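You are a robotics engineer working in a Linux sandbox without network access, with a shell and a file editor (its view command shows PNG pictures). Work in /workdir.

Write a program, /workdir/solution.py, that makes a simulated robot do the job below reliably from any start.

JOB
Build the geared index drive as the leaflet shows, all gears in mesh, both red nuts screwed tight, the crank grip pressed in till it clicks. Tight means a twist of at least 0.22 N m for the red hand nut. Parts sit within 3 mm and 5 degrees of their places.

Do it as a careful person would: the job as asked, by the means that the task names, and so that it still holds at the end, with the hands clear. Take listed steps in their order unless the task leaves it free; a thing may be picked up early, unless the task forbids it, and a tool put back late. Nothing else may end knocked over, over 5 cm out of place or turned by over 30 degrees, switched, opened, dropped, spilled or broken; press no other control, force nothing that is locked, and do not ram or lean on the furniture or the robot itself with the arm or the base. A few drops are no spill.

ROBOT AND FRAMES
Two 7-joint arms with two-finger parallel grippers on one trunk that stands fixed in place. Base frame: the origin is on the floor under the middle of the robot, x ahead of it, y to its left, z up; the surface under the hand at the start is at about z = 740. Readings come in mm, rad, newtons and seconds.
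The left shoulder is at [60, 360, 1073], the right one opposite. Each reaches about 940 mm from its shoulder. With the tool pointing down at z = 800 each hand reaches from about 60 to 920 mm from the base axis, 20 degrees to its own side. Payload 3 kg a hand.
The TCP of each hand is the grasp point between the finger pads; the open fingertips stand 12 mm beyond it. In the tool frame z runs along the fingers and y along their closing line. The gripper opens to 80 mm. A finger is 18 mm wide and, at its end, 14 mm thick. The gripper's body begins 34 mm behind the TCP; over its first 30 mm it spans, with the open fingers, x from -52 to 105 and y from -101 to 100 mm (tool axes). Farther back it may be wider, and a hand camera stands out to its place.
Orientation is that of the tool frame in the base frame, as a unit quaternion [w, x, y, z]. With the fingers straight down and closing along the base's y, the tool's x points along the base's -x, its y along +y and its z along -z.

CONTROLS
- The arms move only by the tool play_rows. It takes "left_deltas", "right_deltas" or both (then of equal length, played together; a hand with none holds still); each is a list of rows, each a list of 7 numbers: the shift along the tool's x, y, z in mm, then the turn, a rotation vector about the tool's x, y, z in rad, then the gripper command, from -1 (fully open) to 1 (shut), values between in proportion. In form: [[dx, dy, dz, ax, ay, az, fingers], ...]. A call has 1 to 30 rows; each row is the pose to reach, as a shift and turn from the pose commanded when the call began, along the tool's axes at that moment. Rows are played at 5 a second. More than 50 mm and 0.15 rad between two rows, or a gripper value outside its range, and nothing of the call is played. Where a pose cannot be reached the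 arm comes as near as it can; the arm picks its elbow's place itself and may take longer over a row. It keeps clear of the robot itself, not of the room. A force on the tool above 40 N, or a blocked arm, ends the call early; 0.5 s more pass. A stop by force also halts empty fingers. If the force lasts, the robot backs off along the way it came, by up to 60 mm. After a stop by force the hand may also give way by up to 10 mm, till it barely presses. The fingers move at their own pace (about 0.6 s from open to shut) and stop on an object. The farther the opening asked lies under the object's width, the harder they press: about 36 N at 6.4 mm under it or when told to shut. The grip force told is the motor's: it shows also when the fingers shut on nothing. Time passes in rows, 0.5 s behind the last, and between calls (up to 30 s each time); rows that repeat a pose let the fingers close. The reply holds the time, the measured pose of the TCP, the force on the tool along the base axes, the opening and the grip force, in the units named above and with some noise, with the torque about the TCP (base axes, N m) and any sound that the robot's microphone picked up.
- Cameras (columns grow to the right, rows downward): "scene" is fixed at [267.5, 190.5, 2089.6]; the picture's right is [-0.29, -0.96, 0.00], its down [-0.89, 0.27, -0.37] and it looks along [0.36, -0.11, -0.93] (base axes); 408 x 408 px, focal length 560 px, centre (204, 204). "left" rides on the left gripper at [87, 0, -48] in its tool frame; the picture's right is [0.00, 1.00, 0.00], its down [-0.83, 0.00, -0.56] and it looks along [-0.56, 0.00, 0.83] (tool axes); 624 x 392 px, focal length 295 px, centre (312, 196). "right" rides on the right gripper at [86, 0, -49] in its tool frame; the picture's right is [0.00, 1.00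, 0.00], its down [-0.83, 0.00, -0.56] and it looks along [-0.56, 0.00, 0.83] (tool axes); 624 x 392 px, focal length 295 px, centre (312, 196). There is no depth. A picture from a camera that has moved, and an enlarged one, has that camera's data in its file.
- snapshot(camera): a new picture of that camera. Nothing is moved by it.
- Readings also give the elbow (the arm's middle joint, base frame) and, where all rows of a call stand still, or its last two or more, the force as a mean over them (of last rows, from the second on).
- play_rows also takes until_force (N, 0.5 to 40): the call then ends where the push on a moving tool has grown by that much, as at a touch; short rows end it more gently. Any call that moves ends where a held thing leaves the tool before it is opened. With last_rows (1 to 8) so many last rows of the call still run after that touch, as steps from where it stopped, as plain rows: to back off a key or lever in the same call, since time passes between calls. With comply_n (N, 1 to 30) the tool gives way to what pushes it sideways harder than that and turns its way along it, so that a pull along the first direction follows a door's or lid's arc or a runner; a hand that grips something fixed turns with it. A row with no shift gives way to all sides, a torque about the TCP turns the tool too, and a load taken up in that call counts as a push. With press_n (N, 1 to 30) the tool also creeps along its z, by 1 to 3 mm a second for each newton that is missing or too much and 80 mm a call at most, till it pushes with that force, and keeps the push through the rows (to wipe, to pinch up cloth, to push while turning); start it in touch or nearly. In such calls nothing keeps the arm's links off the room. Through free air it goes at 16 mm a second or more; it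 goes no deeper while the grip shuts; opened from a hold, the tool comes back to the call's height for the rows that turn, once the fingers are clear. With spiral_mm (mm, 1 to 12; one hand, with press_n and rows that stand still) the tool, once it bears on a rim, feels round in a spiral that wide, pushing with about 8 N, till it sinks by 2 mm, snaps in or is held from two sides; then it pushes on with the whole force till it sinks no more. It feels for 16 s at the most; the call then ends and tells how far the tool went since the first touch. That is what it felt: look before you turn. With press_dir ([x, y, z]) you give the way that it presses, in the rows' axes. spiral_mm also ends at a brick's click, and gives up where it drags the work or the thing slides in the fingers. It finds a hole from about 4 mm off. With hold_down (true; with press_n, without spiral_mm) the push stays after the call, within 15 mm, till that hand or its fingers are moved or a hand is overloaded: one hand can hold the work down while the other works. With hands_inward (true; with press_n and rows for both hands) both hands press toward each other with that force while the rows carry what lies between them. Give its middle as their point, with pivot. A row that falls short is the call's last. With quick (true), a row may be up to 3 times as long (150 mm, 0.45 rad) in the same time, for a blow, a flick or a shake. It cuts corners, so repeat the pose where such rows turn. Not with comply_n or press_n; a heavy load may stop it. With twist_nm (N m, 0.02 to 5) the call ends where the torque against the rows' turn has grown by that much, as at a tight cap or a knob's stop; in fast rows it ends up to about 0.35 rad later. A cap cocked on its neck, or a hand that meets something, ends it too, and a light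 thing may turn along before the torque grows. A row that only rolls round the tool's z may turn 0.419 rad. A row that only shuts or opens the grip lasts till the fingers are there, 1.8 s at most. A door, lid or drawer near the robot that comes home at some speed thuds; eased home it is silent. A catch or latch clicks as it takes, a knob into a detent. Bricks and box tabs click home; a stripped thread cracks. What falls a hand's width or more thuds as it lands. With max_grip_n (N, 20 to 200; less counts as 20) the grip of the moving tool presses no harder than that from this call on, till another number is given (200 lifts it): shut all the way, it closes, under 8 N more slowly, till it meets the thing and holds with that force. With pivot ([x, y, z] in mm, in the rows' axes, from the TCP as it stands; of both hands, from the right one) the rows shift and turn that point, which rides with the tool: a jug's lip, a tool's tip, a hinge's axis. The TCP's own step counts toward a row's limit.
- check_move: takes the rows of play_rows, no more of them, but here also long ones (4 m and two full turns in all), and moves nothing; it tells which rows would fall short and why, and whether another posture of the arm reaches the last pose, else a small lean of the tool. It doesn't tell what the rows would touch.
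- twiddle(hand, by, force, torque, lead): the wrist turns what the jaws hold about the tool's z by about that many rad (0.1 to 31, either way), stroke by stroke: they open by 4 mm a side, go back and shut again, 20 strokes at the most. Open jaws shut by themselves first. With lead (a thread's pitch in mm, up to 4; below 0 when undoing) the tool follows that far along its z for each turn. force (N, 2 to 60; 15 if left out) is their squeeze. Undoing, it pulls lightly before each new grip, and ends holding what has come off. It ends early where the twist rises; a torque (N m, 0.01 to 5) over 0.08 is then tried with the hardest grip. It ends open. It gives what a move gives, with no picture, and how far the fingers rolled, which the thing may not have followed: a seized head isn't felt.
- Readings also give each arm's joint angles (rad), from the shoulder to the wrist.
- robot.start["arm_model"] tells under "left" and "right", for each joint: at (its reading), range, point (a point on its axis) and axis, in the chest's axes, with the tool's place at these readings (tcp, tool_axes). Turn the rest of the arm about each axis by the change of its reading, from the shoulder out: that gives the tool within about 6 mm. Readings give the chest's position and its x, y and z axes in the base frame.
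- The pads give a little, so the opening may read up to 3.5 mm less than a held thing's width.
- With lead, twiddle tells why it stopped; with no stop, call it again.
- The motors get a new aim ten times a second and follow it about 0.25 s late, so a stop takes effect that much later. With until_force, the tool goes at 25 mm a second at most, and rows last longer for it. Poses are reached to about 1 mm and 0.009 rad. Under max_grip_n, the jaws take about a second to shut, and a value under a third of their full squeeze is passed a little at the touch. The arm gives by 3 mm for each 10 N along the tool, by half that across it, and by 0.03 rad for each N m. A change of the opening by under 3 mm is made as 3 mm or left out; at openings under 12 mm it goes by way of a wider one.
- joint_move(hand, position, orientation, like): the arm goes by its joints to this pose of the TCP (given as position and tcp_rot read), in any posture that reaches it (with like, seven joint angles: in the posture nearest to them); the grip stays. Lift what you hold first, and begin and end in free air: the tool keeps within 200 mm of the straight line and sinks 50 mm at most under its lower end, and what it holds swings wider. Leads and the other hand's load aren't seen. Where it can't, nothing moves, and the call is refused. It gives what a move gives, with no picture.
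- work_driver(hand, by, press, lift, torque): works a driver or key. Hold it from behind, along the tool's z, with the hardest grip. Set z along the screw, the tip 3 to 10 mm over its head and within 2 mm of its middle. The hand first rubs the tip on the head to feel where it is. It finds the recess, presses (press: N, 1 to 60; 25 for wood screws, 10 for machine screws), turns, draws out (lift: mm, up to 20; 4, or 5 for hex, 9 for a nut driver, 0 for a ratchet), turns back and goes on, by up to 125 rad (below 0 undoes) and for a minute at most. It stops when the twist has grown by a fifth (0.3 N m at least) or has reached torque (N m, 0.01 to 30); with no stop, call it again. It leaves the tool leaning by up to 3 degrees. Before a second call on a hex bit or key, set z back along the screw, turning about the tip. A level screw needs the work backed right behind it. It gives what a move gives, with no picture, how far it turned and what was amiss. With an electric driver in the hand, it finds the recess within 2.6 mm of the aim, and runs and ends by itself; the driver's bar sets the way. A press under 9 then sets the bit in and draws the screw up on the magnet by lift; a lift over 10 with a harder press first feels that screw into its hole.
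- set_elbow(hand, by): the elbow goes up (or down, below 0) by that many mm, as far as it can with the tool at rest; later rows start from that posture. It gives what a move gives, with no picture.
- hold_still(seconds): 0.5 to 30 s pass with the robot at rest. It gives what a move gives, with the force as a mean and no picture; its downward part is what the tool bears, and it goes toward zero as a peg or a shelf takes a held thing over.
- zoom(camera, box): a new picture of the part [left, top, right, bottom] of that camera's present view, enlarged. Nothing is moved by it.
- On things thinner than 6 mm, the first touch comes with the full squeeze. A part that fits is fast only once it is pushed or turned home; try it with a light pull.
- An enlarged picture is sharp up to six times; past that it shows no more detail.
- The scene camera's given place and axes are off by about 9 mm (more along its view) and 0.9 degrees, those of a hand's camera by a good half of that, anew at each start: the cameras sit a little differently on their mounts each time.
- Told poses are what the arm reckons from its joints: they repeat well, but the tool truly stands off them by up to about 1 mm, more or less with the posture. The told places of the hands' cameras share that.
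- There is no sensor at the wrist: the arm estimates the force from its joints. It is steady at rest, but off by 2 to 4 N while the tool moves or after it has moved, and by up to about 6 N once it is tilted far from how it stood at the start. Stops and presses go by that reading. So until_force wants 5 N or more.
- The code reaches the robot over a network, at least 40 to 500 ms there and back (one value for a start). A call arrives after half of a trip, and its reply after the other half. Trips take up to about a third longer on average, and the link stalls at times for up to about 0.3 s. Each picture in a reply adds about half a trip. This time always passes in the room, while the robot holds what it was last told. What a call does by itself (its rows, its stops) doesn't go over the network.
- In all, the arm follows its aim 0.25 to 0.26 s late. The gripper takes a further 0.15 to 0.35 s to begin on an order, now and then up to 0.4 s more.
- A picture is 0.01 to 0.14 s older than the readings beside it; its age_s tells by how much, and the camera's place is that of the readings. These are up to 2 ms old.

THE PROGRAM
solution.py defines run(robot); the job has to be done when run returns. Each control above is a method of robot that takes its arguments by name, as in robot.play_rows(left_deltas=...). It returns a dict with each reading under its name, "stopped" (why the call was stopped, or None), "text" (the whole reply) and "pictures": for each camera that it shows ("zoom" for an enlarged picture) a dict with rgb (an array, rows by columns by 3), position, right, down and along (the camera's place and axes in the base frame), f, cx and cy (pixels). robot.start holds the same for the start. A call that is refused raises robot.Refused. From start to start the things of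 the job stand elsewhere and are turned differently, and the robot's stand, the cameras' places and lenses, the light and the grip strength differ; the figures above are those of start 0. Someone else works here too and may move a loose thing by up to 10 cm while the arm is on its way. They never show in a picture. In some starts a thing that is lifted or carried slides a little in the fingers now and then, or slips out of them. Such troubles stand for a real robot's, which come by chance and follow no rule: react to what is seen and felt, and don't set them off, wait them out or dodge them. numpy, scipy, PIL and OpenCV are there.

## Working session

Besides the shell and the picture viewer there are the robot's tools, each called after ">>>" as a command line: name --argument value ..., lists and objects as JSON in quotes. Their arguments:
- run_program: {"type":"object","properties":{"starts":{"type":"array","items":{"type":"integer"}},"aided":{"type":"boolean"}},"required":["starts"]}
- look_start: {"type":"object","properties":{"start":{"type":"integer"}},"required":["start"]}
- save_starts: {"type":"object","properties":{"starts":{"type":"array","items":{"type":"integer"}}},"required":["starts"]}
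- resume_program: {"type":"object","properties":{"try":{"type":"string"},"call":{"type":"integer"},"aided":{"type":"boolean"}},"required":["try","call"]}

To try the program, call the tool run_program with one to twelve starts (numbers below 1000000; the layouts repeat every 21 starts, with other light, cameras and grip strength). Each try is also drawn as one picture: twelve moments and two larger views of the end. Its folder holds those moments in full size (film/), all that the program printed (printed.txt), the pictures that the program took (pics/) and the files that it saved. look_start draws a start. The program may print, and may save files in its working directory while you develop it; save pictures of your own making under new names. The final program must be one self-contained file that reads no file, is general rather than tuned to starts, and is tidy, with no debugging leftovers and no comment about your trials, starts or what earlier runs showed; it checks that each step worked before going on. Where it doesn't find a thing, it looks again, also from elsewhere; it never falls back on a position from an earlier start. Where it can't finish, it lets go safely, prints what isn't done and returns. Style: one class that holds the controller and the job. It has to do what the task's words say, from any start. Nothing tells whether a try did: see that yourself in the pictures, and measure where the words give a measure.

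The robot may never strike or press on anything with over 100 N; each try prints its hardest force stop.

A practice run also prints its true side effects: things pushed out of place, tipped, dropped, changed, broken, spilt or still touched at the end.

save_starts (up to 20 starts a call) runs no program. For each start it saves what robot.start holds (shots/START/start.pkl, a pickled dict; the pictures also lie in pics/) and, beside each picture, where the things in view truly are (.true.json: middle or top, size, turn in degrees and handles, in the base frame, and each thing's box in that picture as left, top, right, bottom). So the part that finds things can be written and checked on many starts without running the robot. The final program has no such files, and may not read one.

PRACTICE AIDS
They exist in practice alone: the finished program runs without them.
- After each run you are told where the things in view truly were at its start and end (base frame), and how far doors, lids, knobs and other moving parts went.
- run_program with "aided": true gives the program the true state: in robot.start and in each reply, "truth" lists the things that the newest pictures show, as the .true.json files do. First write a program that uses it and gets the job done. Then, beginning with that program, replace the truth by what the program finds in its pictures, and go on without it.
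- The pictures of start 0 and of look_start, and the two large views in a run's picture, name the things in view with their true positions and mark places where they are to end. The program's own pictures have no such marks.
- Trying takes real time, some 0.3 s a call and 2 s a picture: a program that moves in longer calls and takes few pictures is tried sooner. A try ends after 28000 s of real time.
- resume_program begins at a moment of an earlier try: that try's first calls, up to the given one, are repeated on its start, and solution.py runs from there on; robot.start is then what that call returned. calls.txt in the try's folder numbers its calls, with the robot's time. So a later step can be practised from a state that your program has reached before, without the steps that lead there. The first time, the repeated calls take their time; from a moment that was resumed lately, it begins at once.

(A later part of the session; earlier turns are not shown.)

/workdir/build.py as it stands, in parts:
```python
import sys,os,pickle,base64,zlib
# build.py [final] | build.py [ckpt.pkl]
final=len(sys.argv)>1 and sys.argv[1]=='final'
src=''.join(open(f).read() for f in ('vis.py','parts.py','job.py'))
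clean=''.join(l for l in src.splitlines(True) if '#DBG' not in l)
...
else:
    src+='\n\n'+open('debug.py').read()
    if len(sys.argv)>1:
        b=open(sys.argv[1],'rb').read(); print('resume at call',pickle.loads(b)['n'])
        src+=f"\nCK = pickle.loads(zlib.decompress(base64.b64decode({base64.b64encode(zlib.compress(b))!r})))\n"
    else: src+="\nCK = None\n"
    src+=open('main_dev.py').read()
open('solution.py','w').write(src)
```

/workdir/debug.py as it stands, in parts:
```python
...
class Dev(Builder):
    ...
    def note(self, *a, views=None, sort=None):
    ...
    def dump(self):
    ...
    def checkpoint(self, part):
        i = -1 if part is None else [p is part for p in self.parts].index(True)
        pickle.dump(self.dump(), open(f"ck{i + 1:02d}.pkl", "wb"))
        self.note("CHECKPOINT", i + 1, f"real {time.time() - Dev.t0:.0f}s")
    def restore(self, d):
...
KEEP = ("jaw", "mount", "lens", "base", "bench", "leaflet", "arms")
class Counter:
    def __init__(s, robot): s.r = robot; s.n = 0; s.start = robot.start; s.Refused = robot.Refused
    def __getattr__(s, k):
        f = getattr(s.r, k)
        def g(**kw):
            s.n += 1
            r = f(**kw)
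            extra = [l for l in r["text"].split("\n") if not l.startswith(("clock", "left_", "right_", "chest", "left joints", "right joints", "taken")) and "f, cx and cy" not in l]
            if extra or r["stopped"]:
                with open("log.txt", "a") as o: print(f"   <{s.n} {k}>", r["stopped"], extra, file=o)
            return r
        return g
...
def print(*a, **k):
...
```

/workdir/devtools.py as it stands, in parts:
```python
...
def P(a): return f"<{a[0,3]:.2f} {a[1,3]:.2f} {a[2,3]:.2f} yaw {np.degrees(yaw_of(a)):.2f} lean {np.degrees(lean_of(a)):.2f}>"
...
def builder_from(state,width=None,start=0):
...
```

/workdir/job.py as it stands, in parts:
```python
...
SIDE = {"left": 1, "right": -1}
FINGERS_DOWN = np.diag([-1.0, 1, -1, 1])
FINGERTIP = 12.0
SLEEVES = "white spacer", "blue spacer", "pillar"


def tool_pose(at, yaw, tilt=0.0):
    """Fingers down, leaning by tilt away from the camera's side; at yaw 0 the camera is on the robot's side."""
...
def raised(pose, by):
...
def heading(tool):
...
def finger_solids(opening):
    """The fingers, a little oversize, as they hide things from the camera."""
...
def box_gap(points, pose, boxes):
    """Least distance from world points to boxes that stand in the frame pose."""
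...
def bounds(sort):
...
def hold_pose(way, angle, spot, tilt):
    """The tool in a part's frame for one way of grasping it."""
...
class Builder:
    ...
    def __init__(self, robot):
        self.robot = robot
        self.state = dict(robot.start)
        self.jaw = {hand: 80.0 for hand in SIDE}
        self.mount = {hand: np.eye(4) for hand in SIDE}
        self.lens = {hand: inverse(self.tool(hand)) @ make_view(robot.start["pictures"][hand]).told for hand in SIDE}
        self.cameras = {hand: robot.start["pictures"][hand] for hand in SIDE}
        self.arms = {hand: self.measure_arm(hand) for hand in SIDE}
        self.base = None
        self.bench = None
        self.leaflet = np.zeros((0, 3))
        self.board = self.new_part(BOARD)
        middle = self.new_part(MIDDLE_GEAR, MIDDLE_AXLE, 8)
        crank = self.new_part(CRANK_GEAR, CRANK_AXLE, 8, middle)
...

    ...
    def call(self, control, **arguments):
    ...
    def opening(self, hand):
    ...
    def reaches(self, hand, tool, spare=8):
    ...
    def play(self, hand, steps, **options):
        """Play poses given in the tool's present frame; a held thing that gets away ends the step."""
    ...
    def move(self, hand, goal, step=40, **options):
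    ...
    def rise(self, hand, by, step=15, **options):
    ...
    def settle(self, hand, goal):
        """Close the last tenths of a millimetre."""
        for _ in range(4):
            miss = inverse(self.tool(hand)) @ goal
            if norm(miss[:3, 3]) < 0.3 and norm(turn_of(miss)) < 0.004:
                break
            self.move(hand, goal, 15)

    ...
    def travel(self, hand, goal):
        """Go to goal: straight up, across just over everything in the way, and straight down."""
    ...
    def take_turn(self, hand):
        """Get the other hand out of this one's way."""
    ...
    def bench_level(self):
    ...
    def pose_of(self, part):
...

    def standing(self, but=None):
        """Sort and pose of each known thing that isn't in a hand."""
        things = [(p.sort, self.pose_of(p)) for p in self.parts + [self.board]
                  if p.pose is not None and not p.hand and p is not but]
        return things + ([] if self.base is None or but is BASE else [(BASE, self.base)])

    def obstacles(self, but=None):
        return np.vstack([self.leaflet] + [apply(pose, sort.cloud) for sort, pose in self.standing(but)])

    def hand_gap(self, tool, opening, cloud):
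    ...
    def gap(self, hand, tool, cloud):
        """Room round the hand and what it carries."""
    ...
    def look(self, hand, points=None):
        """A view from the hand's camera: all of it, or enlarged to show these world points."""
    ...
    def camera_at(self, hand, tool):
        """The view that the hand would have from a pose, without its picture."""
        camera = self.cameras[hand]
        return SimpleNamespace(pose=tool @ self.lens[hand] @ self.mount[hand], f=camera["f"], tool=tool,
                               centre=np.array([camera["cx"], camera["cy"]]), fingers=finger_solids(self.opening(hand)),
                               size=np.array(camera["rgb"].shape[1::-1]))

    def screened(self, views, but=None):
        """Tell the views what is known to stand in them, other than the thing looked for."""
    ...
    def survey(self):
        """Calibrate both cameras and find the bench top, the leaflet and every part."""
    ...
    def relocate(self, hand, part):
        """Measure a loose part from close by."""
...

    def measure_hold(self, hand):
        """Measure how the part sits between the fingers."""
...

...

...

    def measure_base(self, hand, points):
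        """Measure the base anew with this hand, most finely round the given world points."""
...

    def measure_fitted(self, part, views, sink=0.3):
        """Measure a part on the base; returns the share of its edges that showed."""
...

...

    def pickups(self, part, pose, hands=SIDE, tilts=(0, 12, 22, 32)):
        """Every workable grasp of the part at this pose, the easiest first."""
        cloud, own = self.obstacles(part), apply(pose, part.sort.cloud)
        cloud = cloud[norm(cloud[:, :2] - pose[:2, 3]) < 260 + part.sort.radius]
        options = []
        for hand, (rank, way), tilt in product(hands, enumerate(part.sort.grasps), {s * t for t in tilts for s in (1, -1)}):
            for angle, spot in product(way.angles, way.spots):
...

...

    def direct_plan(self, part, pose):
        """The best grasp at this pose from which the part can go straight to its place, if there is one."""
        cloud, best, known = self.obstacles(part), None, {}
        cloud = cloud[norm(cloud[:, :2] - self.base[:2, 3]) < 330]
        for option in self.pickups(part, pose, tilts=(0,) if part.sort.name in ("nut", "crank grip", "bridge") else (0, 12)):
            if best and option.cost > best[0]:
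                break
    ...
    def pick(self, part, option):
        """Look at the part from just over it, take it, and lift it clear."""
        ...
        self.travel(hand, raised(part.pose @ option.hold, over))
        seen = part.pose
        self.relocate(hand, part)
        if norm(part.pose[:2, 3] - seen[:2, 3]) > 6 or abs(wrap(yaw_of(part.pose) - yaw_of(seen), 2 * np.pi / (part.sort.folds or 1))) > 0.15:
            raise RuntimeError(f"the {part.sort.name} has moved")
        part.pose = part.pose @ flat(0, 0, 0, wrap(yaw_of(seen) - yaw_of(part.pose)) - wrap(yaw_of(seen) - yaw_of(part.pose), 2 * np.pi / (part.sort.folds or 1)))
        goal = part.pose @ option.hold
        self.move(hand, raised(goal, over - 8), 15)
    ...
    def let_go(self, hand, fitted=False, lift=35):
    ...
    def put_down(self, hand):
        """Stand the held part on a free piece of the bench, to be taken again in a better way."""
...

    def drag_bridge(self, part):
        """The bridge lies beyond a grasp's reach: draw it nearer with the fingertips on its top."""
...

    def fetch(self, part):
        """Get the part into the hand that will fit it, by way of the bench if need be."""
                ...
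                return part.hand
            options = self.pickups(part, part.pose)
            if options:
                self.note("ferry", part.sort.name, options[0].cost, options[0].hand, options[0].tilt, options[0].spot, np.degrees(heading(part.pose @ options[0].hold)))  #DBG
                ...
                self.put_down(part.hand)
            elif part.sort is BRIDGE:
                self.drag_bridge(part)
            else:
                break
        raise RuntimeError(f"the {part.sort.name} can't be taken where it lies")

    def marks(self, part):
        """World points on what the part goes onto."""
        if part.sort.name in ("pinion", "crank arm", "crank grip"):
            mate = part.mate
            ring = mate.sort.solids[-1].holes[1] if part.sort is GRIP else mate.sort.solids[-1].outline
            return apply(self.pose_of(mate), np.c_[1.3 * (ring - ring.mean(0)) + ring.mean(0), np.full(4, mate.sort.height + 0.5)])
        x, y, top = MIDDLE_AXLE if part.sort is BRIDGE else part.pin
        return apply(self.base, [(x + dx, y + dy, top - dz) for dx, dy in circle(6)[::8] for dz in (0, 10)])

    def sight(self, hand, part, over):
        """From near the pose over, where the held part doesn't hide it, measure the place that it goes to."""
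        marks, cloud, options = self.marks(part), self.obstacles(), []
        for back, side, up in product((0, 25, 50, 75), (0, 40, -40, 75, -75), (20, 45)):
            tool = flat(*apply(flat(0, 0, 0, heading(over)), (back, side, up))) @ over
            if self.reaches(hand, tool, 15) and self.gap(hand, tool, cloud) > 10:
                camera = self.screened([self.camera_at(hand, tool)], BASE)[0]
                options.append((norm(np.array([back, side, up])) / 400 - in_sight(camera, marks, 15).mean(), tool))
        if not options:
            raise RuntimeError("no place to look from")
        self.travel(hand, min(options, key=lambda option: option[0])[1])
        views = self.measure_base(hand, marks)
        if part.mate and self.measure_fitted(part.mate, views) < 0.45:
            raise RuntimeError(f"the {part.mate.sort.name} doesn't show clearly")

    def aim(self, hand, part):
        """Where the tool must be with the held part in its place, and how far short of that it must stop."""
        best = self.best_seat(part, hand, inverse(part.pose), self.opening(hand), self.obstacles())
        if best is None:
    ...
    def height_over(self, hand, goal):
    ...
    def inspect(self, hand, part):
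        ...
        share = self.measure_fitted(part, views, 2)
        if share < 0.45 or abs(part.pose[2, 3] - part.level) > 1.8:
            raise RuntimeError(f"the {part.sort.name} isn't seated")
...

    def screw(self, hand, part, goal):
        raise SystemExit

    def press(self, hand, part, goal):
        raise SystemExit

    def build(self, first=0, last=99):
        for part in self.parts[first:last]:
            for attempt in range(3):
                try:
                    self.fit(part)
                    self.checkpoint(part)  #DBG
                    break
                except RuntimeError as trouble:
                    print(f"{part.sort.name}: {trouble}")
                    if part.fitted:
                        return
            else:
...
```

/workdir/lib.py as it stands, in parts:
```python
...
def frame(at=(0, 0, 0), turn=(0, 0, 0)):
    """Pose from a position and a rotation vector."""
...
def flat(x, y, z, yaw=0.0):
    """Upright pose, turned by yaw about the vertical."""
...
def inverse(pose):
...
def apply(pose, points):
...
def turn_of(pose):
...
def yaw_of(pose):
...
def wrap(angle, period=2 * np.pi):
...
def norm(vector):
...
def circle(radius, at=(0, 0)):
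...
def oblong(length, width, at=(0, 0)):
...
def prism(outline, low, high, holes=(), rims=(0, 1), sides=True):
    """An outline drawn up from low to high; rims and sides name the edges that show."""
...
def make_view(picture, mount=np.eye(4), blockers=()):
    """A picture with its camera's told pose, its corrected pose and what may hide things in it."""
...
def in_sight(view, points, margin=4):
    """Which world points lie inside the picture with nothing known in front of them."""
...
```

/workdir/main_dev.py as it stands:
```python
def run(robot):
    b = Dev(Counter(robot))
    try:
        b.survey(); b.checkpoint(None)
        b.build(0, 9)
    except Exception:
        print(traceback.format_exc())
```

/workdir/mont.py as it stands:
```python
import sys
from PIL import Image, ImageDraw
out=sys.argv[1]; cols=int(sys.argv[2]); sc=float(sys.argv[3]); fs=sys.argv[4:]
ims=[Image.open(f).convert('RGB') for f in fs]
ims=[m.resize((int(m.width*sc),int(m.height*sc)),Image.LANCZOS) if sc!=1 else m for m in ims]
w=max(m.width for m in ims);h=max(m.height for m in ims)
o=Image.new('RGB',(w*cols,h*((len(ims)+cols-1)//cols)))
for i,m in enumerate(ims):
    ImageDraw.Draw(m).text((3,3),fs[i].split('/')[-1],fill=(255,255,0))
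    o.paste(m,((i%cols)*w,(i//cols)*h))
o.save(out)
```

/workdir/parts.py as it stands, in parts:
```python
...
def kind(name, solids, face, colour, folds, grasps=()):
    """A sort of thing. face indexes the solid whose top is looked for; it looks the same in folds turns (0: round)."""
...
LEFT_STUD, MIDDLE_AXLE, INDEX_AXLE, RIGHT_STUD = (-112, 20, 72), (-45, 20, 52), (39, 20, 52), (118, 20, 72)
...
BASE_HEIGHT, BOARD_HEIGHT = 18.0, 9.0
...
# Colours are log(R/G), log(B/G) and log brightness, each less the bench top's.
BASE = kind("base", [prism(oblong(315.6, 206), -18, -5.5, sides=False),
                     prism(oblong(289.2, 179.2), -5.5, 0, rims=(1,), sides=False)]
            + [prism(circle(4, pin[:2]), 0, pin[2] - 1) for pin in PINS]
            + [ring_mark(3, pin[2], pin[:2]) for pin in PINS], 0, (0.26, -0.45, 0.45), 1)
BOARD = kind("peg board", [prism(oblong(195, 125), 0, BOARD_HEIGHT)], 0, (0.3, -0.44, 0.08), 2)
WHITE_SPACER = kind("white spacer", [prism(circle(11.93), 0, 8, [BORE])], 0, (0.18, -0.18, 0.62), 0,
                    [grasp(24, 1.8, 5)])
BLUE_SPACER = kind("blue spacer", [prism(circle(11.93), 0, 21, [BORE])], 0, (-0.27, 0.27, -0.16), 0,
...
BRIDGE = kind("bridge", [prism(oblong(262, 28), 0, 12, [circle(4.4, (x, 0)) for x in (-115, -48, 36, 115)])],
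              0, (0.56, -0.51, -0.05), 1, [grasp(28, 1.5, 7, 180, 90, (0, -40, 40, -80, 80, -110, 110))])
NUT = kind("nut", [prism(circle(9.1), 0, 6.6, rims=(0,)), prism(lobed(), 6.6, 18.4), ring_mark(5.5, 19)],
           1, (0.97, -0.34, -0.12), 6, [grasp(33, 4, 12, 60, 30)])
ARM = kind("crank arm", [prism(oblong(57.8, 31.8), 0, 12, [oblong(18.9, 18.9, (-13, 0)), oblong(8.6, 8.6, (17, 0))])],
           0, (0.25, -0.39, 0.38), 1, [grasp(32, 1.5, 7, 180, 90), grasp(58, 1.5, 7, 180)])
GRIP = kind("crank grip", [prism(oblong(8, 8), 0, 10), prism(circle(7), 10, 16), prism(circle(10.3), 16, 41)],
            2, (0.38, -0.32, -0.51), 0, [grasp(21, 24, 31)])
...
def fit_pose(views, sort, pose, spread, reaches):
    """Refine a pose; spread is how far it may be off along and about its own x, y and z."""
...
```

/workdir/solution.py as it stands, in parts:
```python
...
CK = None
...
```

```bash
cd /workdir && python3 - <<'E'
s=open('parts.py').read()
s=s.replace('''[prism(oblong(315.6, 206), -18, -5.5, sides=False),
                     prism(oblong(289.2, 179.2), -5.5, 0, rims=(1,), sides=False)]''','''[prism(oblong(315.9, 206.3), -18, -6.2, sides=False),
                     prism(oblong(289.4, 179.7), -6.2, -0.5, rims=(1,), sides=False)]''')
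s=s.replace('''BOARD = kind("peg board", [prism(oblong(195, 125), 0, BOARD_HEIGHT)], 0, (0.3, -0.44, 0.08), 2)
''','''BOARD = kind("peg board", [prism(oblong(195, 125), 0, BOARD_HEIGHT)], 0, (0.3, -0.44, 0.08), 2)
BOARD.cloud = np.vstack([BOARD.cloud, list(product((-63, -57, -3, 3, 57, 63), (-35, -30, 30, 35), (16, 23)))])
''')
open('parts.py','w').write(s)

s=open('job.py').read()
s=s.replace('''        self.lens = {hand: inverse(self.tool(hand)) @ make_view(robot.start["pictures"][hand]).told for hand in SIDE}
        self.cameras = {hand: robot.start["pictures"][hand] for hand in SIDE}
''','''        self.cameras = {hand: make_view(robot.start["pictures"][hand]) for hand in SIDE}
        self.lens = {hand: inverse(self.tool(hand)) @ self.cameras[hand].told for hand in SIDE}
''')
s=s.replace('''        return SimpleNamespace(pose=tool @ self.lens[hand] @ self.mount[hand], f=camera["f"], tool=tool,
                               centre=np.array([camera["cx"], camera["cy"]]), fingers=finger_solids(self.opening(hand)),
                               size=np.array(camera["rgb"].shape[1::-1]))''','''        return SimpleNamespace(pose=tool @ self.lens[hand] @ self.mount[hand], f=camera.f, centre=camera.centre,
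                               size=camera.size, tool=tool, fingers=finger_solids(self.opening(hand)))''')
s=s.replace('''        for _ in range(4):
            miss = inverse(self.tool(hand)) @ goal
            if norm(miss[:3, 3]) < 0.3 and norm(turn_of(miss)) < 0.004:''','''        for _ in range(3):
            miss = inverse(self.tool(hand)) @ goal
            if norm(miss[:2, 3]) < 0.35 and abs(miss[2, 3]) < 0.7 and norm(turn_of(miss)) < 0.005:''')
s=s.replace('''    def standing(self, but=None):
        """Sort and pose of each known thing that isn't in a hand."""
        things = [(p.sort, self.pose_of(p)) for p in self.parts + [self.board]
                  if p.pose is not None and not p.hand and p is not but]
        return things + ([] if self.base is None or but is BASE else [(BASE, self.base)])

    def obstacles(self, but=None):
        return np.vstack([self.leaflet] + [apply(pose, sort.cloud) for sort, pose in self.standing(but)])
''','''    def standing(self, *but):
        """Sort and pose of each known thing that isn't in a hand."""
        but = [id(thing) for thing in but]
        things = [(p.sort, self.pose_of(p)) for p in self.parts + [self.board]
                  if p.pose is not None and not p.hand and id(p) not in but]
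        return things + ([] if self.base is None or id(BASE) in but else [(BASE, self.base)])

    def obstacles(self, *but):
        return np.vstack([self.leaflet] + [apply(pose, sort.cloud) for sort, pose in self.standing(*but)])
''')
# measure_base
a=s.index('    def measure_base('); b=s.index('    def measure_fitted(')
s=s[:a]+'''    def measure_base(self, hand, marks):
        """Measure the base anew with this hand, most finely at the marks (groups of world points)."""
        views = self.screened([self.look(hand)] + [self.look(hand, points) for points in marks], BASE)
        pose, share = fit_pose(views, BASE, self.base, (2, 2, 1, 0.001, 0.001, 0.005), (4, 2.5, 1.5, 1))
        if share < 0.5:
            raise RuntimeError("the base doesn't show clearly")
        pins = SimpleNamespace(solids=BASE.solids[2:], folds=1)
        pose, pin_share = fit_pose(views, pins, pose, (0.7, 0.7, 0.4, 0.001, 0.001, 0.003), (1.5, 1, 0.6))
        self.note("base", share, pin_share, pose, views=views[::-1], sort=BASE)  #DBG
        middle = apply(inverse(self.base), np.vstack(marks).mean(0))
        self.base = flat(*apply(pose, middle), yaw_of(pose)) @ frame(-middle)
        return views

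'''+s[b:]
# drag
a=s.index('    def drag_bridge('); b=s.index('    def fetch(')
s=s[:a]+'''    def ferry(self, part):
        """Move a loose part to a free place from where it can be fitted."""
        options = self.pickups(part, part.pose)
        if not options:
            raise RuntimeError(f"the {part.sort.name} can't be taken where it lies")
        self.note("ferry", part.sort.name, options[0].cost, options[0].hand, options[0].tilt, options[0].spot, np.degrees(heading(part.pose @ options[0].hold)))  #DBG
        self.pick(part, options[0])
        self.put_down(part.hand)

    def slide_plan(self, part, cloud):
        """The shortest way to slide the bridge to where it can be taken by its middle: hand, hold and poses."""
        start, way, body = part.pose, part.sort.grasps[0], bounds(part.sort)
        low = cloud[cloud[:, 2] < self.bench_level() + 16]
        presses = []
        for hand, tilt, spot, angle in product(SIDE, (16, 24, 32, 40), (0, 40, -40, 85, -85), (90, -90)):
            hold = tool_pose((spot, 0, part.sort.height), np.radians(angle), -np.radians(tilt)) @ frame((9, 0, -FINGERTIP))
            if self.reaches(hand, start @ hold, 12) and self.hand_gap(start @ hold, SLIDE_OPENING, cloud) > 4:
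                presses.append((hand, hold))
        holds = [hold_pose(way, angle, 0, 0) for angle in way.angles]
        shifts = product(range(-130, 1, 10), range(-380, 381, 20), np.radians((0, 5, -5, 10, -10, 20, -20, 35, -35)))
        for x, y, turn in sorted(shifts, key=lambda s: np.hypot(s[0], s[1]) + 200 * abs(s[2])):
            goal = flat(*start[:3, 3] + (x, y, 0), yaw_of(start) + turn)
            if not any(self.reaches("left", goal @ hold, 16) for hold in holds) or box_gap(low, goal, body) < 4:
                continue
            if self.hand_gap(goal @ holds[0], way.width + 14, low) < 4 or not self.direct_plan(part, goal, cloud):
                continue
            for pace in (1, 2, 4):
                poses = [flat(*start[:3, 3] + (x * t ** pace, y * t, 0), yaw_of(start) + turn * t ** pace)
                         for t in np.linspace(0, 1, 29)[1:]]
                if min(box_gap(low, pose, body) for pose in poses[2:]) < 2.5:
                    continue
                for hand, hold in presses:
                    if all(self.reaches(hand, pose @ hold, 12) and self.hand_gap(pose @ hold, SLIDE_OPENING, cloud) > 4
                           for pose in poses[::-3]):
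                        return hand, hold, poses
        raise RuntimeError(f"no way to slide the {part.sort.name} within reach")

    def slide(self, part):
        """The bridge lies too far off to be grasped: clear the way and draw it nearer with the fingertips."""
        loose = [p for p in self.parts if p.sort in (ARM, NUT) and p.pose is not None and not p.fitted
                 and self.pickups(p, p.pose)]
        hand, hold, poses = self.slide_plan(part, self.obstacles(part, *loose))
        self.note("slide", hand, part.pose @ hold, "to", poses[-1])  #DBG
        for other in loose:
            cloud = apply(other.pose, other.sort.cloud)
            if (min(min(box_gap(cloud, pose, bounds(part.sort)), self.hand_gap(pose @ hold, SLIDE_OPENING, cloud))
                    for pose in poses) < 6 or not self.direct_plan(part, poses[-1], cloud)):
                self.ferry(other)
                return
        self.take_turn(hand)
        self.jaw[hand] = SLIDE_OPENING
        self.travel(hand, raised(part.pose @ hold, 40))
        self.confirm(hand, part)
        self.move(hand, raised(part.pose @ hold, 7), 15)
        self.rise(hand, -12, 2, until_force=6)
        start = self.tool(hand)
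        hold = inverse(part.pose) @ start
        reply = self.play(hand, [inverse(start) @ pose @ hold for pose in poses], press_n=10,
                          press_dir=[float(v) for v in -start[2, :3]])
        self.note("slid", self.tool(hand), self.state[f"{hand}_contact_force"])  #DBG
        part.pose = self.tool(hand) @ inverse(hold)
        part.pose = flat(*part.pose[:2, 3], self.bench_level(), yaw_of(part.pose))
        self.rise(hand, 60)
        self.relocate(hand, part)

'''+s[b:]
a=s.index('            options = self.pickups(part, part.pose)\n            if options:'); b=s.index('    def marks(')
s=s[:a]+'''            if part.sort is BRIDGE:
                self.slide(part)
            else:
                self.ferry(part)
        raise RuntimeError(f"the {part.sort.name} couldn't be brought within reach")

'''+s[b:]
s=s.replace('''        seen = part.pose
        self.relocate(hand, part)
        if norm(part.pose[:2, 3] - seen[:2, 3]) > 6 or abs(wrap(yaw_of(part.pose) - yaw_of(seen), 2 * np.pi / (part.sort.folds or 1))) > 0.15:
            raise RuntimeError(f"the {part.sort.name} has moved")
        part.pose = part.pose @ flat(0, 0, 0, wrap(yaw_of(seen) - yaw_of(part.pose)) - wrap(yaw_of(seen) - yaw_of(part.pose), 2 * np.pi / (part.sort.folds or 1)))
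''','''        self.confirm(hand, part)
''')
s=s.replace('''    def measure_hold(''','''    def confirm(self, hand, part):
        """Measure a loose part from close by, and see that what was planned for it still holds."""
        seen = part.pose
        self.relocate(hand, part)
        turn = yaw_of(part.pose) - yaw_of(seen)
        rest = wrap(turn, 2 * np.pi / (part.sort.folds or 1))
        if norm(part.pose[:2, 3] - seen[:2, 3]) > 6 or abs(rest) > 0.15:
            raise RuntimeError(f"the {part.sort.name} has moved")
        part.pose = part.pose @ flat(0, 0, 0, rest - turn)

    def measure_hold(''')
s=s.replace('''    def direct_plan(self, part, pose):
        """The best grasp at this pose from which the part can go straight to its place, if there is one."""
        cloud, best, known = self.obstacles(part), None, {}
        cloud = cloud[norm(cloud[:, :2] - self.base[:2, 3]) < 330]
        for option in self.pickups(part, pose, tilts=(0,) if part.sort.name in ("nut", "crank grip", "bridge") else (0, 12)):
''','''    def direct_plan(self, part, pose, cloud=None):
        """The best grasp at this pose from which the part can go straight to its place, if there is one."""
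        options = self.pickups(part, pose, cloud, (0,) if part.sort.name in ("nut", "crank grip", "bridge") else (0, 12))
        cloud, best, known = self.obstacles(part), None, {}
        cloud = cloud[norm(cloud[:, :2] - self.base[:2, 3]) < 330]
        for option in options:
''')
s=s.replace('''    def pickups(self, part, pose, hands=SIDE, tilts=(0, 12, 22, 32)):
        """Every workable grasp of the part at this pose, the easiest first."""
        cloud, own = self.obstacles(part), apply(pose, part.sort.cloud)
''','''    def pickups(self, part, pose, cloud=None, tilts=(0, 12, 22, 32)):
        """Every workable grasp of the part at this pose, the easiest first."""
        cloud, own = self.obstacles(part) if cloud is None else cloud, apply(pose, part.sort.cloud)
''').replace("product(hands, enumerate(part.sort.grasps)","product(SIDE, enumerate(part.sort.grasps)")
s=s.replace("p.sort in (ARM, NUT) and","p.sort.name in (\"crank arm\", \"nut\") and")
s=s.replace('FINGERTIP = 12.0\n','FINGERTIP = 12.0\nSLIDE_OPENING = 24.0\nTHREAD_PITCH = 1.25\n')
a=s.index('    def marks('); b=s.index('    def aim(')
s=s[:a]+'''    def marks(self, part):
        """Groups of world points on what the part goes onto."""
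        if part.sort.name in ("pinion", "crank arm", "crank grip"):
            mate = part.mate
            ring = mate.sort.solids[-1].holes[1] if part.sort is GRIP else mate.sort.solids[-1].outline
            ring = 1.3 * (ring - ring.mean(0)) + ring.mean(0)
            return [apply(self.pose_of(mate), np.c_[ring, np.full(4, mate.sort.height + 0.5)])]
        return [apply(self.base, [(x + dx, y + dy, top - dz) for dx, dy in circle(6)[::8] for dz in (0, 10)])
                for x, y, top in ((LEFT_STUD, RIGHT_STUD) if part.sort is BRIDGE else (part.pin,))]

    def sight(self, hand, part, over):
        """From near the pose over, where the held part doesn't hide it, measure the place that it goes to."""
        marks, cloud, options = self.marks(part), self.obstacles(), []
        for back, side, up in product((0, 25, 50, 75), (0, 40, -40, 75, -75), (20, 45, 75)):
            tool = flat(*apply(flat(0, 0, 0, heading(over)), (back, side, up))) @ over
            if self.reaches(hand, tool, 15) and self.gap(hand, tool, cloud) > 10:
                camera = self.screened([self.camera_at(hand, tool)], BASE)[0]
                seen = in_sight(camera, np.vstack(marks), 15).mean()
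                options.append((norm(np.array([back, side, up])) / 400 - seen * len(marks), tool))
        if not options:
            raise RuntimeError("no place to look from")
        self.travel(hand, min(options, key=lambda option: option[0])[1])
        views = self.measure_base(hand, marks)
        if part.mate and self.measure_fitted(part.mate, views) < 0.45:
            raise RuntimeError(f"the {part.mate.sort.name} doesn't show clearly")

'''+s[b:]
a=s.index('    def screw('); b=s.index('    def build(')
s=s[:a]+'''    def screw(self, hand, part, goal):
        for _ in range(6):
            reply = self.call("twiddle", hand=hand, by=31, force=15, torque=0.35, lead=THREAD_PITCH)
            self.note("twiddled", self.tool(hand), self.height_over(hand, goal), reply["stopped"], self.opening(hand), reply[f"{hand}_contact_force"], reply[f"{hand}_moment"])  #DBG
            self.look(hand, apply(goal @ part.pose, part.sort.cloud))  #DBG
            if self.height_over(hand, goal) < 1.5:
                break
        part.pose, part.hand, part.fitted = flat(*part.pin[:2], part.level), None, True
        self.jaw[hand] = 48.0
        self.rise(hand, 35, 10)

    def press(self, hand, part, goal):
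        reply = self.play(hand, [np.eye(4)] * 10, press_n=25)
        self.note("pressed", self.tool(hand), self.height_over(hand, goal), reply[f"{hand}_contact_force"])  #DBG
        self.let_go(hand, True)

'''+s[b:]
s=s.replace("abs(part.pose[2, 3] - part.level) > 1.8","abs(part.pose[2, 3] - part.level) > 2.8")
open('job.py','w').write(s)

s=open('debug.py').read()
s=s.replace('''        pickle.dump(self.dump(), open(f"ck{i + 1:02d}.pkl", "wb"))''','''        pickle.dump(dict(self.dump(), start=slim(self.robot.start)), open(f"ck{i + 1:02d}.pkl", "wb"))''')
s=s.replace('''class Counter:
    def __init__(s, robot): s.r = robot; s.n = 0; s.start = robot.start; s.Refused = robot.Refused
''','''def slim(start):
    return {**start, "pictures": {h: {**p, "rgb": np.zeros_like(p["rgb"])} for h, p in start["pictures"].items() if h != "scene"}}
def begin(robot):
    r = Counter(robot)
    if CK is None: return Dev(r)
    r.start = CK["start"]; r.n = CK["n"]
    b = Dev(r); b.restore(CK); b.state.update(robot.start)
    return b
class Counter:
    def __init__(s, robot): s.r = robot; s.n = 0; s.start = robot.start; s.Refused = robot.Refused
''')
open('debug.py','w').write(s)
s=open('build.py').read()
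s=s.replace("b=open(sys.argv[1],'rb').read(); print('resume at call',pickle.loads(b)['n'])","""d=pickle.load(open(sys.argv[1],'rb')); print('resume at call',d['n'])
        if 'start' not in d:
            import numpy as np
            st=pickle.load(open('shots/0/start.pkl','rb')); d['start']={**st,'pictures':{h:{**p,'rgb':np.zeros_like(p['rgb'])} for h,p in st['pictures'].items() if h!='scene'}}
        b=pickle.dumps(d)""")
open('build.py','w').write(s)
open('main_dev.py','w').write('''def run(robot):
    b = begin(robot)
    try:
        if CK is None:
            b.survey(); b.checkpoint(None)
        b.build(sum(p.fitted for p in b.parts))
    except Exception:
        print(traceback.format_exc())
''')
E
python3 build.py runs/006_start0/ck09.pkl; cat > t10.py <<'E'
from devtools import *
import time
b=builder_from(pickle.load(open('runs/006_start0/ck09.pkl','rb')))
part=b.parts[9]; print(P(part.pose))
t=time.time()
loose = [p for p in b.parts if p.sort.name in ("crank arm", "nut") and p.pose is not None and not p.fitted and b.pickups(p, p.pose)]
print(len(loose))
for x,y,yaw in ((861,22,-91),(896,157,-82),(896,22,-99),(861,157,-99),(880,90,-82),(880,90,90)):
    part.pose=flat(x,y,739,np.radians(yaw)); t=time.time()
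    try:
        hand,hold,poses=b.slide_plan(part,b.obstacles(part,*loose)); print(hand,P(part.pose@hold),hold[:3,3],P(poses[-1]),time.time()-t)
    except RuntimeError as e: print(e,time.time()-t)
E
python3 t10.py
```

```text
resume at call 314
<859.70 22.09 738.57 yaw -91.43 lean 0.00>
3
left <865.82 106.93 765.62 yaw -1.00 lean 156.00> [-85.      3.341  26.623] <831.00 302.00 739.00 yaw -71.00 lean 0.00> 0.2764925956726074
left <893.74 197.08 765.62 yaw 8.00 lean 156.00> [-40.      3.341  26.623] <836.00 277.00 739.00 yaw -72.00 lean 0.00> 0.09838676452636719
no way to slide the bridge within reach 3.4630038738250732
no way to slide the bridge within reach 10.4039785861969
left <871.48 174.64 765.62 yaw 8.00 lean 156.00> [-85.      3.341  26.623] <840.00 310.00 739.00 yaw -82.00 lean 0.00> 0.14825057983398438
left <883.34 175.00 765.62 yaw -0.00 lean 156.00> [85.    -3.341 26.623] <840.00 310.00 739.00 yaw 100.00 lean 0.00> 0.1843128204345703
```

>>> resume_program --try "006_start0" --call 314

```text
start 0: the program ran to its end; ended at 577 s after 44 calls; force stops 1, the hardest at 40 N; side effects: none; picture: runs/007_start0/film.png
truly, at the start (base frame, mm): short white spacer middle [655.0, 321.0, 753.0], turned -73.0 degrees; short white spacer middle [637.0, 378.0, 753.0], turned -73.0 degrees; tall blue spacer middle [620.0, 436.0, 759.0], turned -73.0 degrees; middle gear middle [644.0, -158.0, 752.0], turned -103.0 degrees; crank gear middle [895.0, 293.0, 760.0], turned -98.0 degrees; walnut pinion middle [648.0, -308.0, 746.0], turned -109.0 degrees; marked index gear middle [796.0, -334.0, 752.0], turned -88.0 degrees; beech pillar middle [717.0, 339.0, 771.0], turned -73.0 degrees; beech pillar middle [700.0, 397.0, 771.0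], turned -73.0 degrees; cherry bridge middle [861.0, 22.0, 746.0], turned -91.0 degrees; crank arm middle [848.0, 401.0, 746.0], turned -87.0 degrees; red hand nut middle [765.0, -174.0, 749.0], turned -60.0 degrees; red hand nut middle [828.0, -178.0, 749.0], turned -69.0 degrees; crank grip middle [683.0, 454.0, 771.0], turned -73.0 degrees; drive base middle [730.0, 70.0, 785.0], turned -90.0 degrees; peg board middle [668.0, 390.0, 751.0], turned -73.0 degrees
truly, at the end (base frame, mm): middle gear middle [749.0, 115.0, 778.0], turned 180.0 degrees; crank gear middle [687.0, 151.0, 786.0], turned -75.0 degrees; walnut pinion middle [749.0, 114.0, 784.0], turned -90.0 degrees; marked index gear middle [750.0, 31.0, 791.0], turned -84.0 degrees; beech pillar middle [749.0, 182.0, 780.0], turned -83.0 degrees; beech pillar middle [749.0, -48.0, 780.0], turned -160.0 degrees; cherry bridge middle [842.0, 313.0, 746.0], turned -82.0 degrees; crank arm middle [573.0, 11.0, 746.0], turned -120.0 degrees; red hand nut middle [765.0, -174.0, 749.0], turned -60.0 degrees; red hand nut middle [828.0, -178.0, 749.0], turned -69.0 degrees; peg board middle [668.0, 390.0, 751.0], turned -73.0 degrees; drive base middle [729.0, 70.0, 785.0], turned -90.0 degrees; drive leaflet middle [1048.0, -34.0, 873.0], turned -99.0 degrees
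bridge: the bridge has moved
bridge: the grasp of the bridge failed
bridge: the bridge has moved
```

```bash
cd /workdir; python3 - <<'E'
import json,glob
for i in range(12):
    T={}
    for f in glob.glob(f'shots/{i}/pics/*.true.json'):
        for t in json.load(open(f))['things']: T[t['name']]=t
    print(i,[(n,T[n]['centre'][:2],T[n]['yaw']) for n in T if n in('cherry bridge','crank arm','peg board') or 'leaf' in n])
E
```

```text
0 [('cherry bridge', [861.0, 22.0], -91.0), ('crank arm', [848.0, 401.0], -87.0), ('peg board', [668.0, 390.0], -73.0)]
1 [('cherry bridge', [864.0, 87.0], -91.0), ('crank arm', [761.0, 431.0], -73.0), ('peg board', [601.0, 341.0], -95.0)]
2 [('cherry bridge', [877.0, 42.0], -87.0), ('crank arm', [891.0, 386.0], -100.0), ('peg board', [632.0, 385.0], -102.0)]
3 [('cherry bridge', [877.0, 82.0], -82.0), ('crank arm', [832.0, 421.0], -104.0), ('peg board', [619.0, 360.0], -83.0)]
4 [('cherry bridge', [865.0, 24.0], -96.0), ('crank arm', [815.0, 427.0], -104.0), ('peg board', [635.0, 369.0], -94.0)]
5 [('cherry bridge', [868.0, 36.0], -90.0), ('crank arm', [771.0, 413.0], -78.0), ('peg board', [650.0, 379.0], -101.0)]
6 [('cherry bridge', [896.0, 157.0], -85.0), ('crank arm', [826.0, 405.0], -116.0), ('peg board', [687.0, 342.0], -79.0)]
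7 [('cherry bridge', [880.0, 57.0], -99.0), ('crank arm', [777.0, 411.0], -104.0), ('peg board', [601.0, 339.0], -94.0)]
8 [('cherry bridge', [896.0, 81.0], -98.0), ('crank arm', [932.0, 321.0], -69.0), ('peg board', [634.0, 386.0], -77.0)]
9 [('cherry bridge', [866.0, 97.0], -83.0), ('crank arm', [788.0, 356.0], -114.0), ('peg board', [654.0, 383.0], -85.0)]
10 [('cherry bridge', [863.0, 38.0], -85.0), ('crank arm', [808.0, 411.0], -90.0), ('peg board', [697.0, 338.0], -87.0)]
11 [('cherry bridge', [862.0, 100.0], -90.0), ('crank arm', [849.0, 396.0], -70.0), ('peg board', [666.0, 358.0], -103.0)]
```

```bash
cd /workdir && cat runs/007_start0/log.txt | cut -c1-400; cat runs/007_start0/calls.txt | tail -45 | tr '\n' ';'; python3 mont.py pics/a.png 2 1 runs/007_start0/o*.jpg
```

```text
[314 487s]  slide left <865.2 107.0 765.2 yaw -1.4 lean 156.0> to <839.7 322.1 738.6 yaw -81.4 lean 0.0>
[314 487s]  ferry crank arm 9.65 left 12 0 3.18
[317 494s] o001 relocate crank arm 0.83 <848.2 400.7 739.0 yaw -86.7 lean 0.0>
[323 502s]  gripped 57.40 36.20 [0.9, 0.2, -1.4]
[324 504s]  rest <574.0 9.8 738.9 yaw -119.9 lean 0.0>
[327 511s] o002 hold crank arm 0.82 <574.8 10.1 768.2 yaw -119.9 lean 0.1> moved [-0.7  -0.13  1.18] [-0.03  0.08  0.19] width 57.40
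[331 517s]  slide left <865.2 107.0 765.2 yaw -1.4 lean 156.0> to <839.7 322.1 738.6 yaw -81.4 lean 0.0>
[335 532s] o003 relocate bridge 0.90 <859.3 22.8 737.7 yaw -91.4 lean 0.0>
   <337 play_rows> stopped in row 7 (left hand): the force on the tool changed by as much as was asked; the commanded pose now lies on the row's line, as far along as the tool got ["stopped in row 7 (left hand): the force on the tool changed by as much as was asked; the commanded pose now lies on the row's line, as far along as the tool got"]
[338 542s]  slid <830.2 404.5 766.7 yaw 8.4 lean 155.6> [1.5, -4.5, 11.1]
[340 544s] o004 relocate bridge 0.66 <840.5 318.4 737.7 yaw -81.7 lean 0.0>
[340 544s]  direct bridge 13.09 left 0 -81.67
[342 548s] o005 relocate bridge 0.85 <841.0 319.8 739.0 yaw 98.2 lean 0.0>
!! bridge: the bridge has moved
[342 548s]  direct bridge 9.05 left 0 98.22
[345 555s] o006 relocate bridge 0.86 <840.8 320.7 738.5 yaw 98.3 lean 0.0>
   <351 play_rows> stopped in row 1 (left hand): the force on the tool passed its limit at 40 N (the readings are from after the stop); the commanded pose is now the measured one ['stops so far: 1, the hardest at 40 N', 'stopped in row 1 (left hand): the force on the tool passed its limit at 40 N (the readings are from after the stop); the commanded pose is now the measured one']
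[351 562s]  gripped 33.20 0.00 [0.3, 0.4, -0.1]
   <352 play_rows> None ['stops so far: 1, the hardest at 40 N']
   <353 play_rows> None ['stops so far: 1, the hardest at 40 N']
!! bridge: the grasp of the bridge failed
   <354 play_rows> None ['stops so far: 1, the hardest at 40 N']
[355 568s]  spot bridge [((0.54), ([846., 269., 739.])), ((0.5), ([851., 238., 739.]))]
[355 568s]  slide left <851.6 270.2 764.8 yaw 8.4 lean 164.0> to <836.4 289.4 738.8 yaw 103.4 lean 0.0>
   <356 play_rows> None ['stops so far: 1, the hardest at 40 N']
   <357 play_rows> None ['stops so far: 1, the hardest at 40 N']
[358 576s] o007 relocate bridge 0.63 <846.7 270.9 737.9 yaw -81.6 lean 0.0>
!! bridge: the bridge has moved
314 486.8 s zoom;315 492.7 s play_rows;316 494.2 s play_rows;317 494.5 s zoom;318 495.8 s play_rows;319 497.5 s play_rows;320 498.5 s play_rows;321 499.4 s play_rows;322 500.4 s play_rows;323 502.3 s play_rows;324 503.8 s play_rows;325 509.6 s play_rows;326 510.7 s play_rows;327 511.0 s zoom;328 512.3 s play_rows;329 514.2 s play_rows;330 515.3 s play_rows;331 516.9 s play_rows;332 523.4 s play_rows;333 528.5 s play_rows;334 532.2 s play_rows;335 532.5 s zoom;336 534.0 s play_rows;337 536.1 s play_rows;338 542.5 s play_rows;339 544.3 s play_rows;340 544.5 s zoom;341 548.1 s play_rows;342 548.3 s zoom;343 553.7 s play_rows;344 555.0 s play_rows;345 555.3 s zoom;346 556.4 s play_rows;347 558.1 s play_rows;348 559.1 s play_rows;349 560.0 s play_rows;350 561.0 s play_rows;351 562.0 s play_rows;352 563.3 s play_rows;353 564.4 s play_rows;354 568.1 s play_rows;355 568.3 s snapshot;356 575.1 s play_rows;357 576.4 s play_rows;358 576.6 s zoom;
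```

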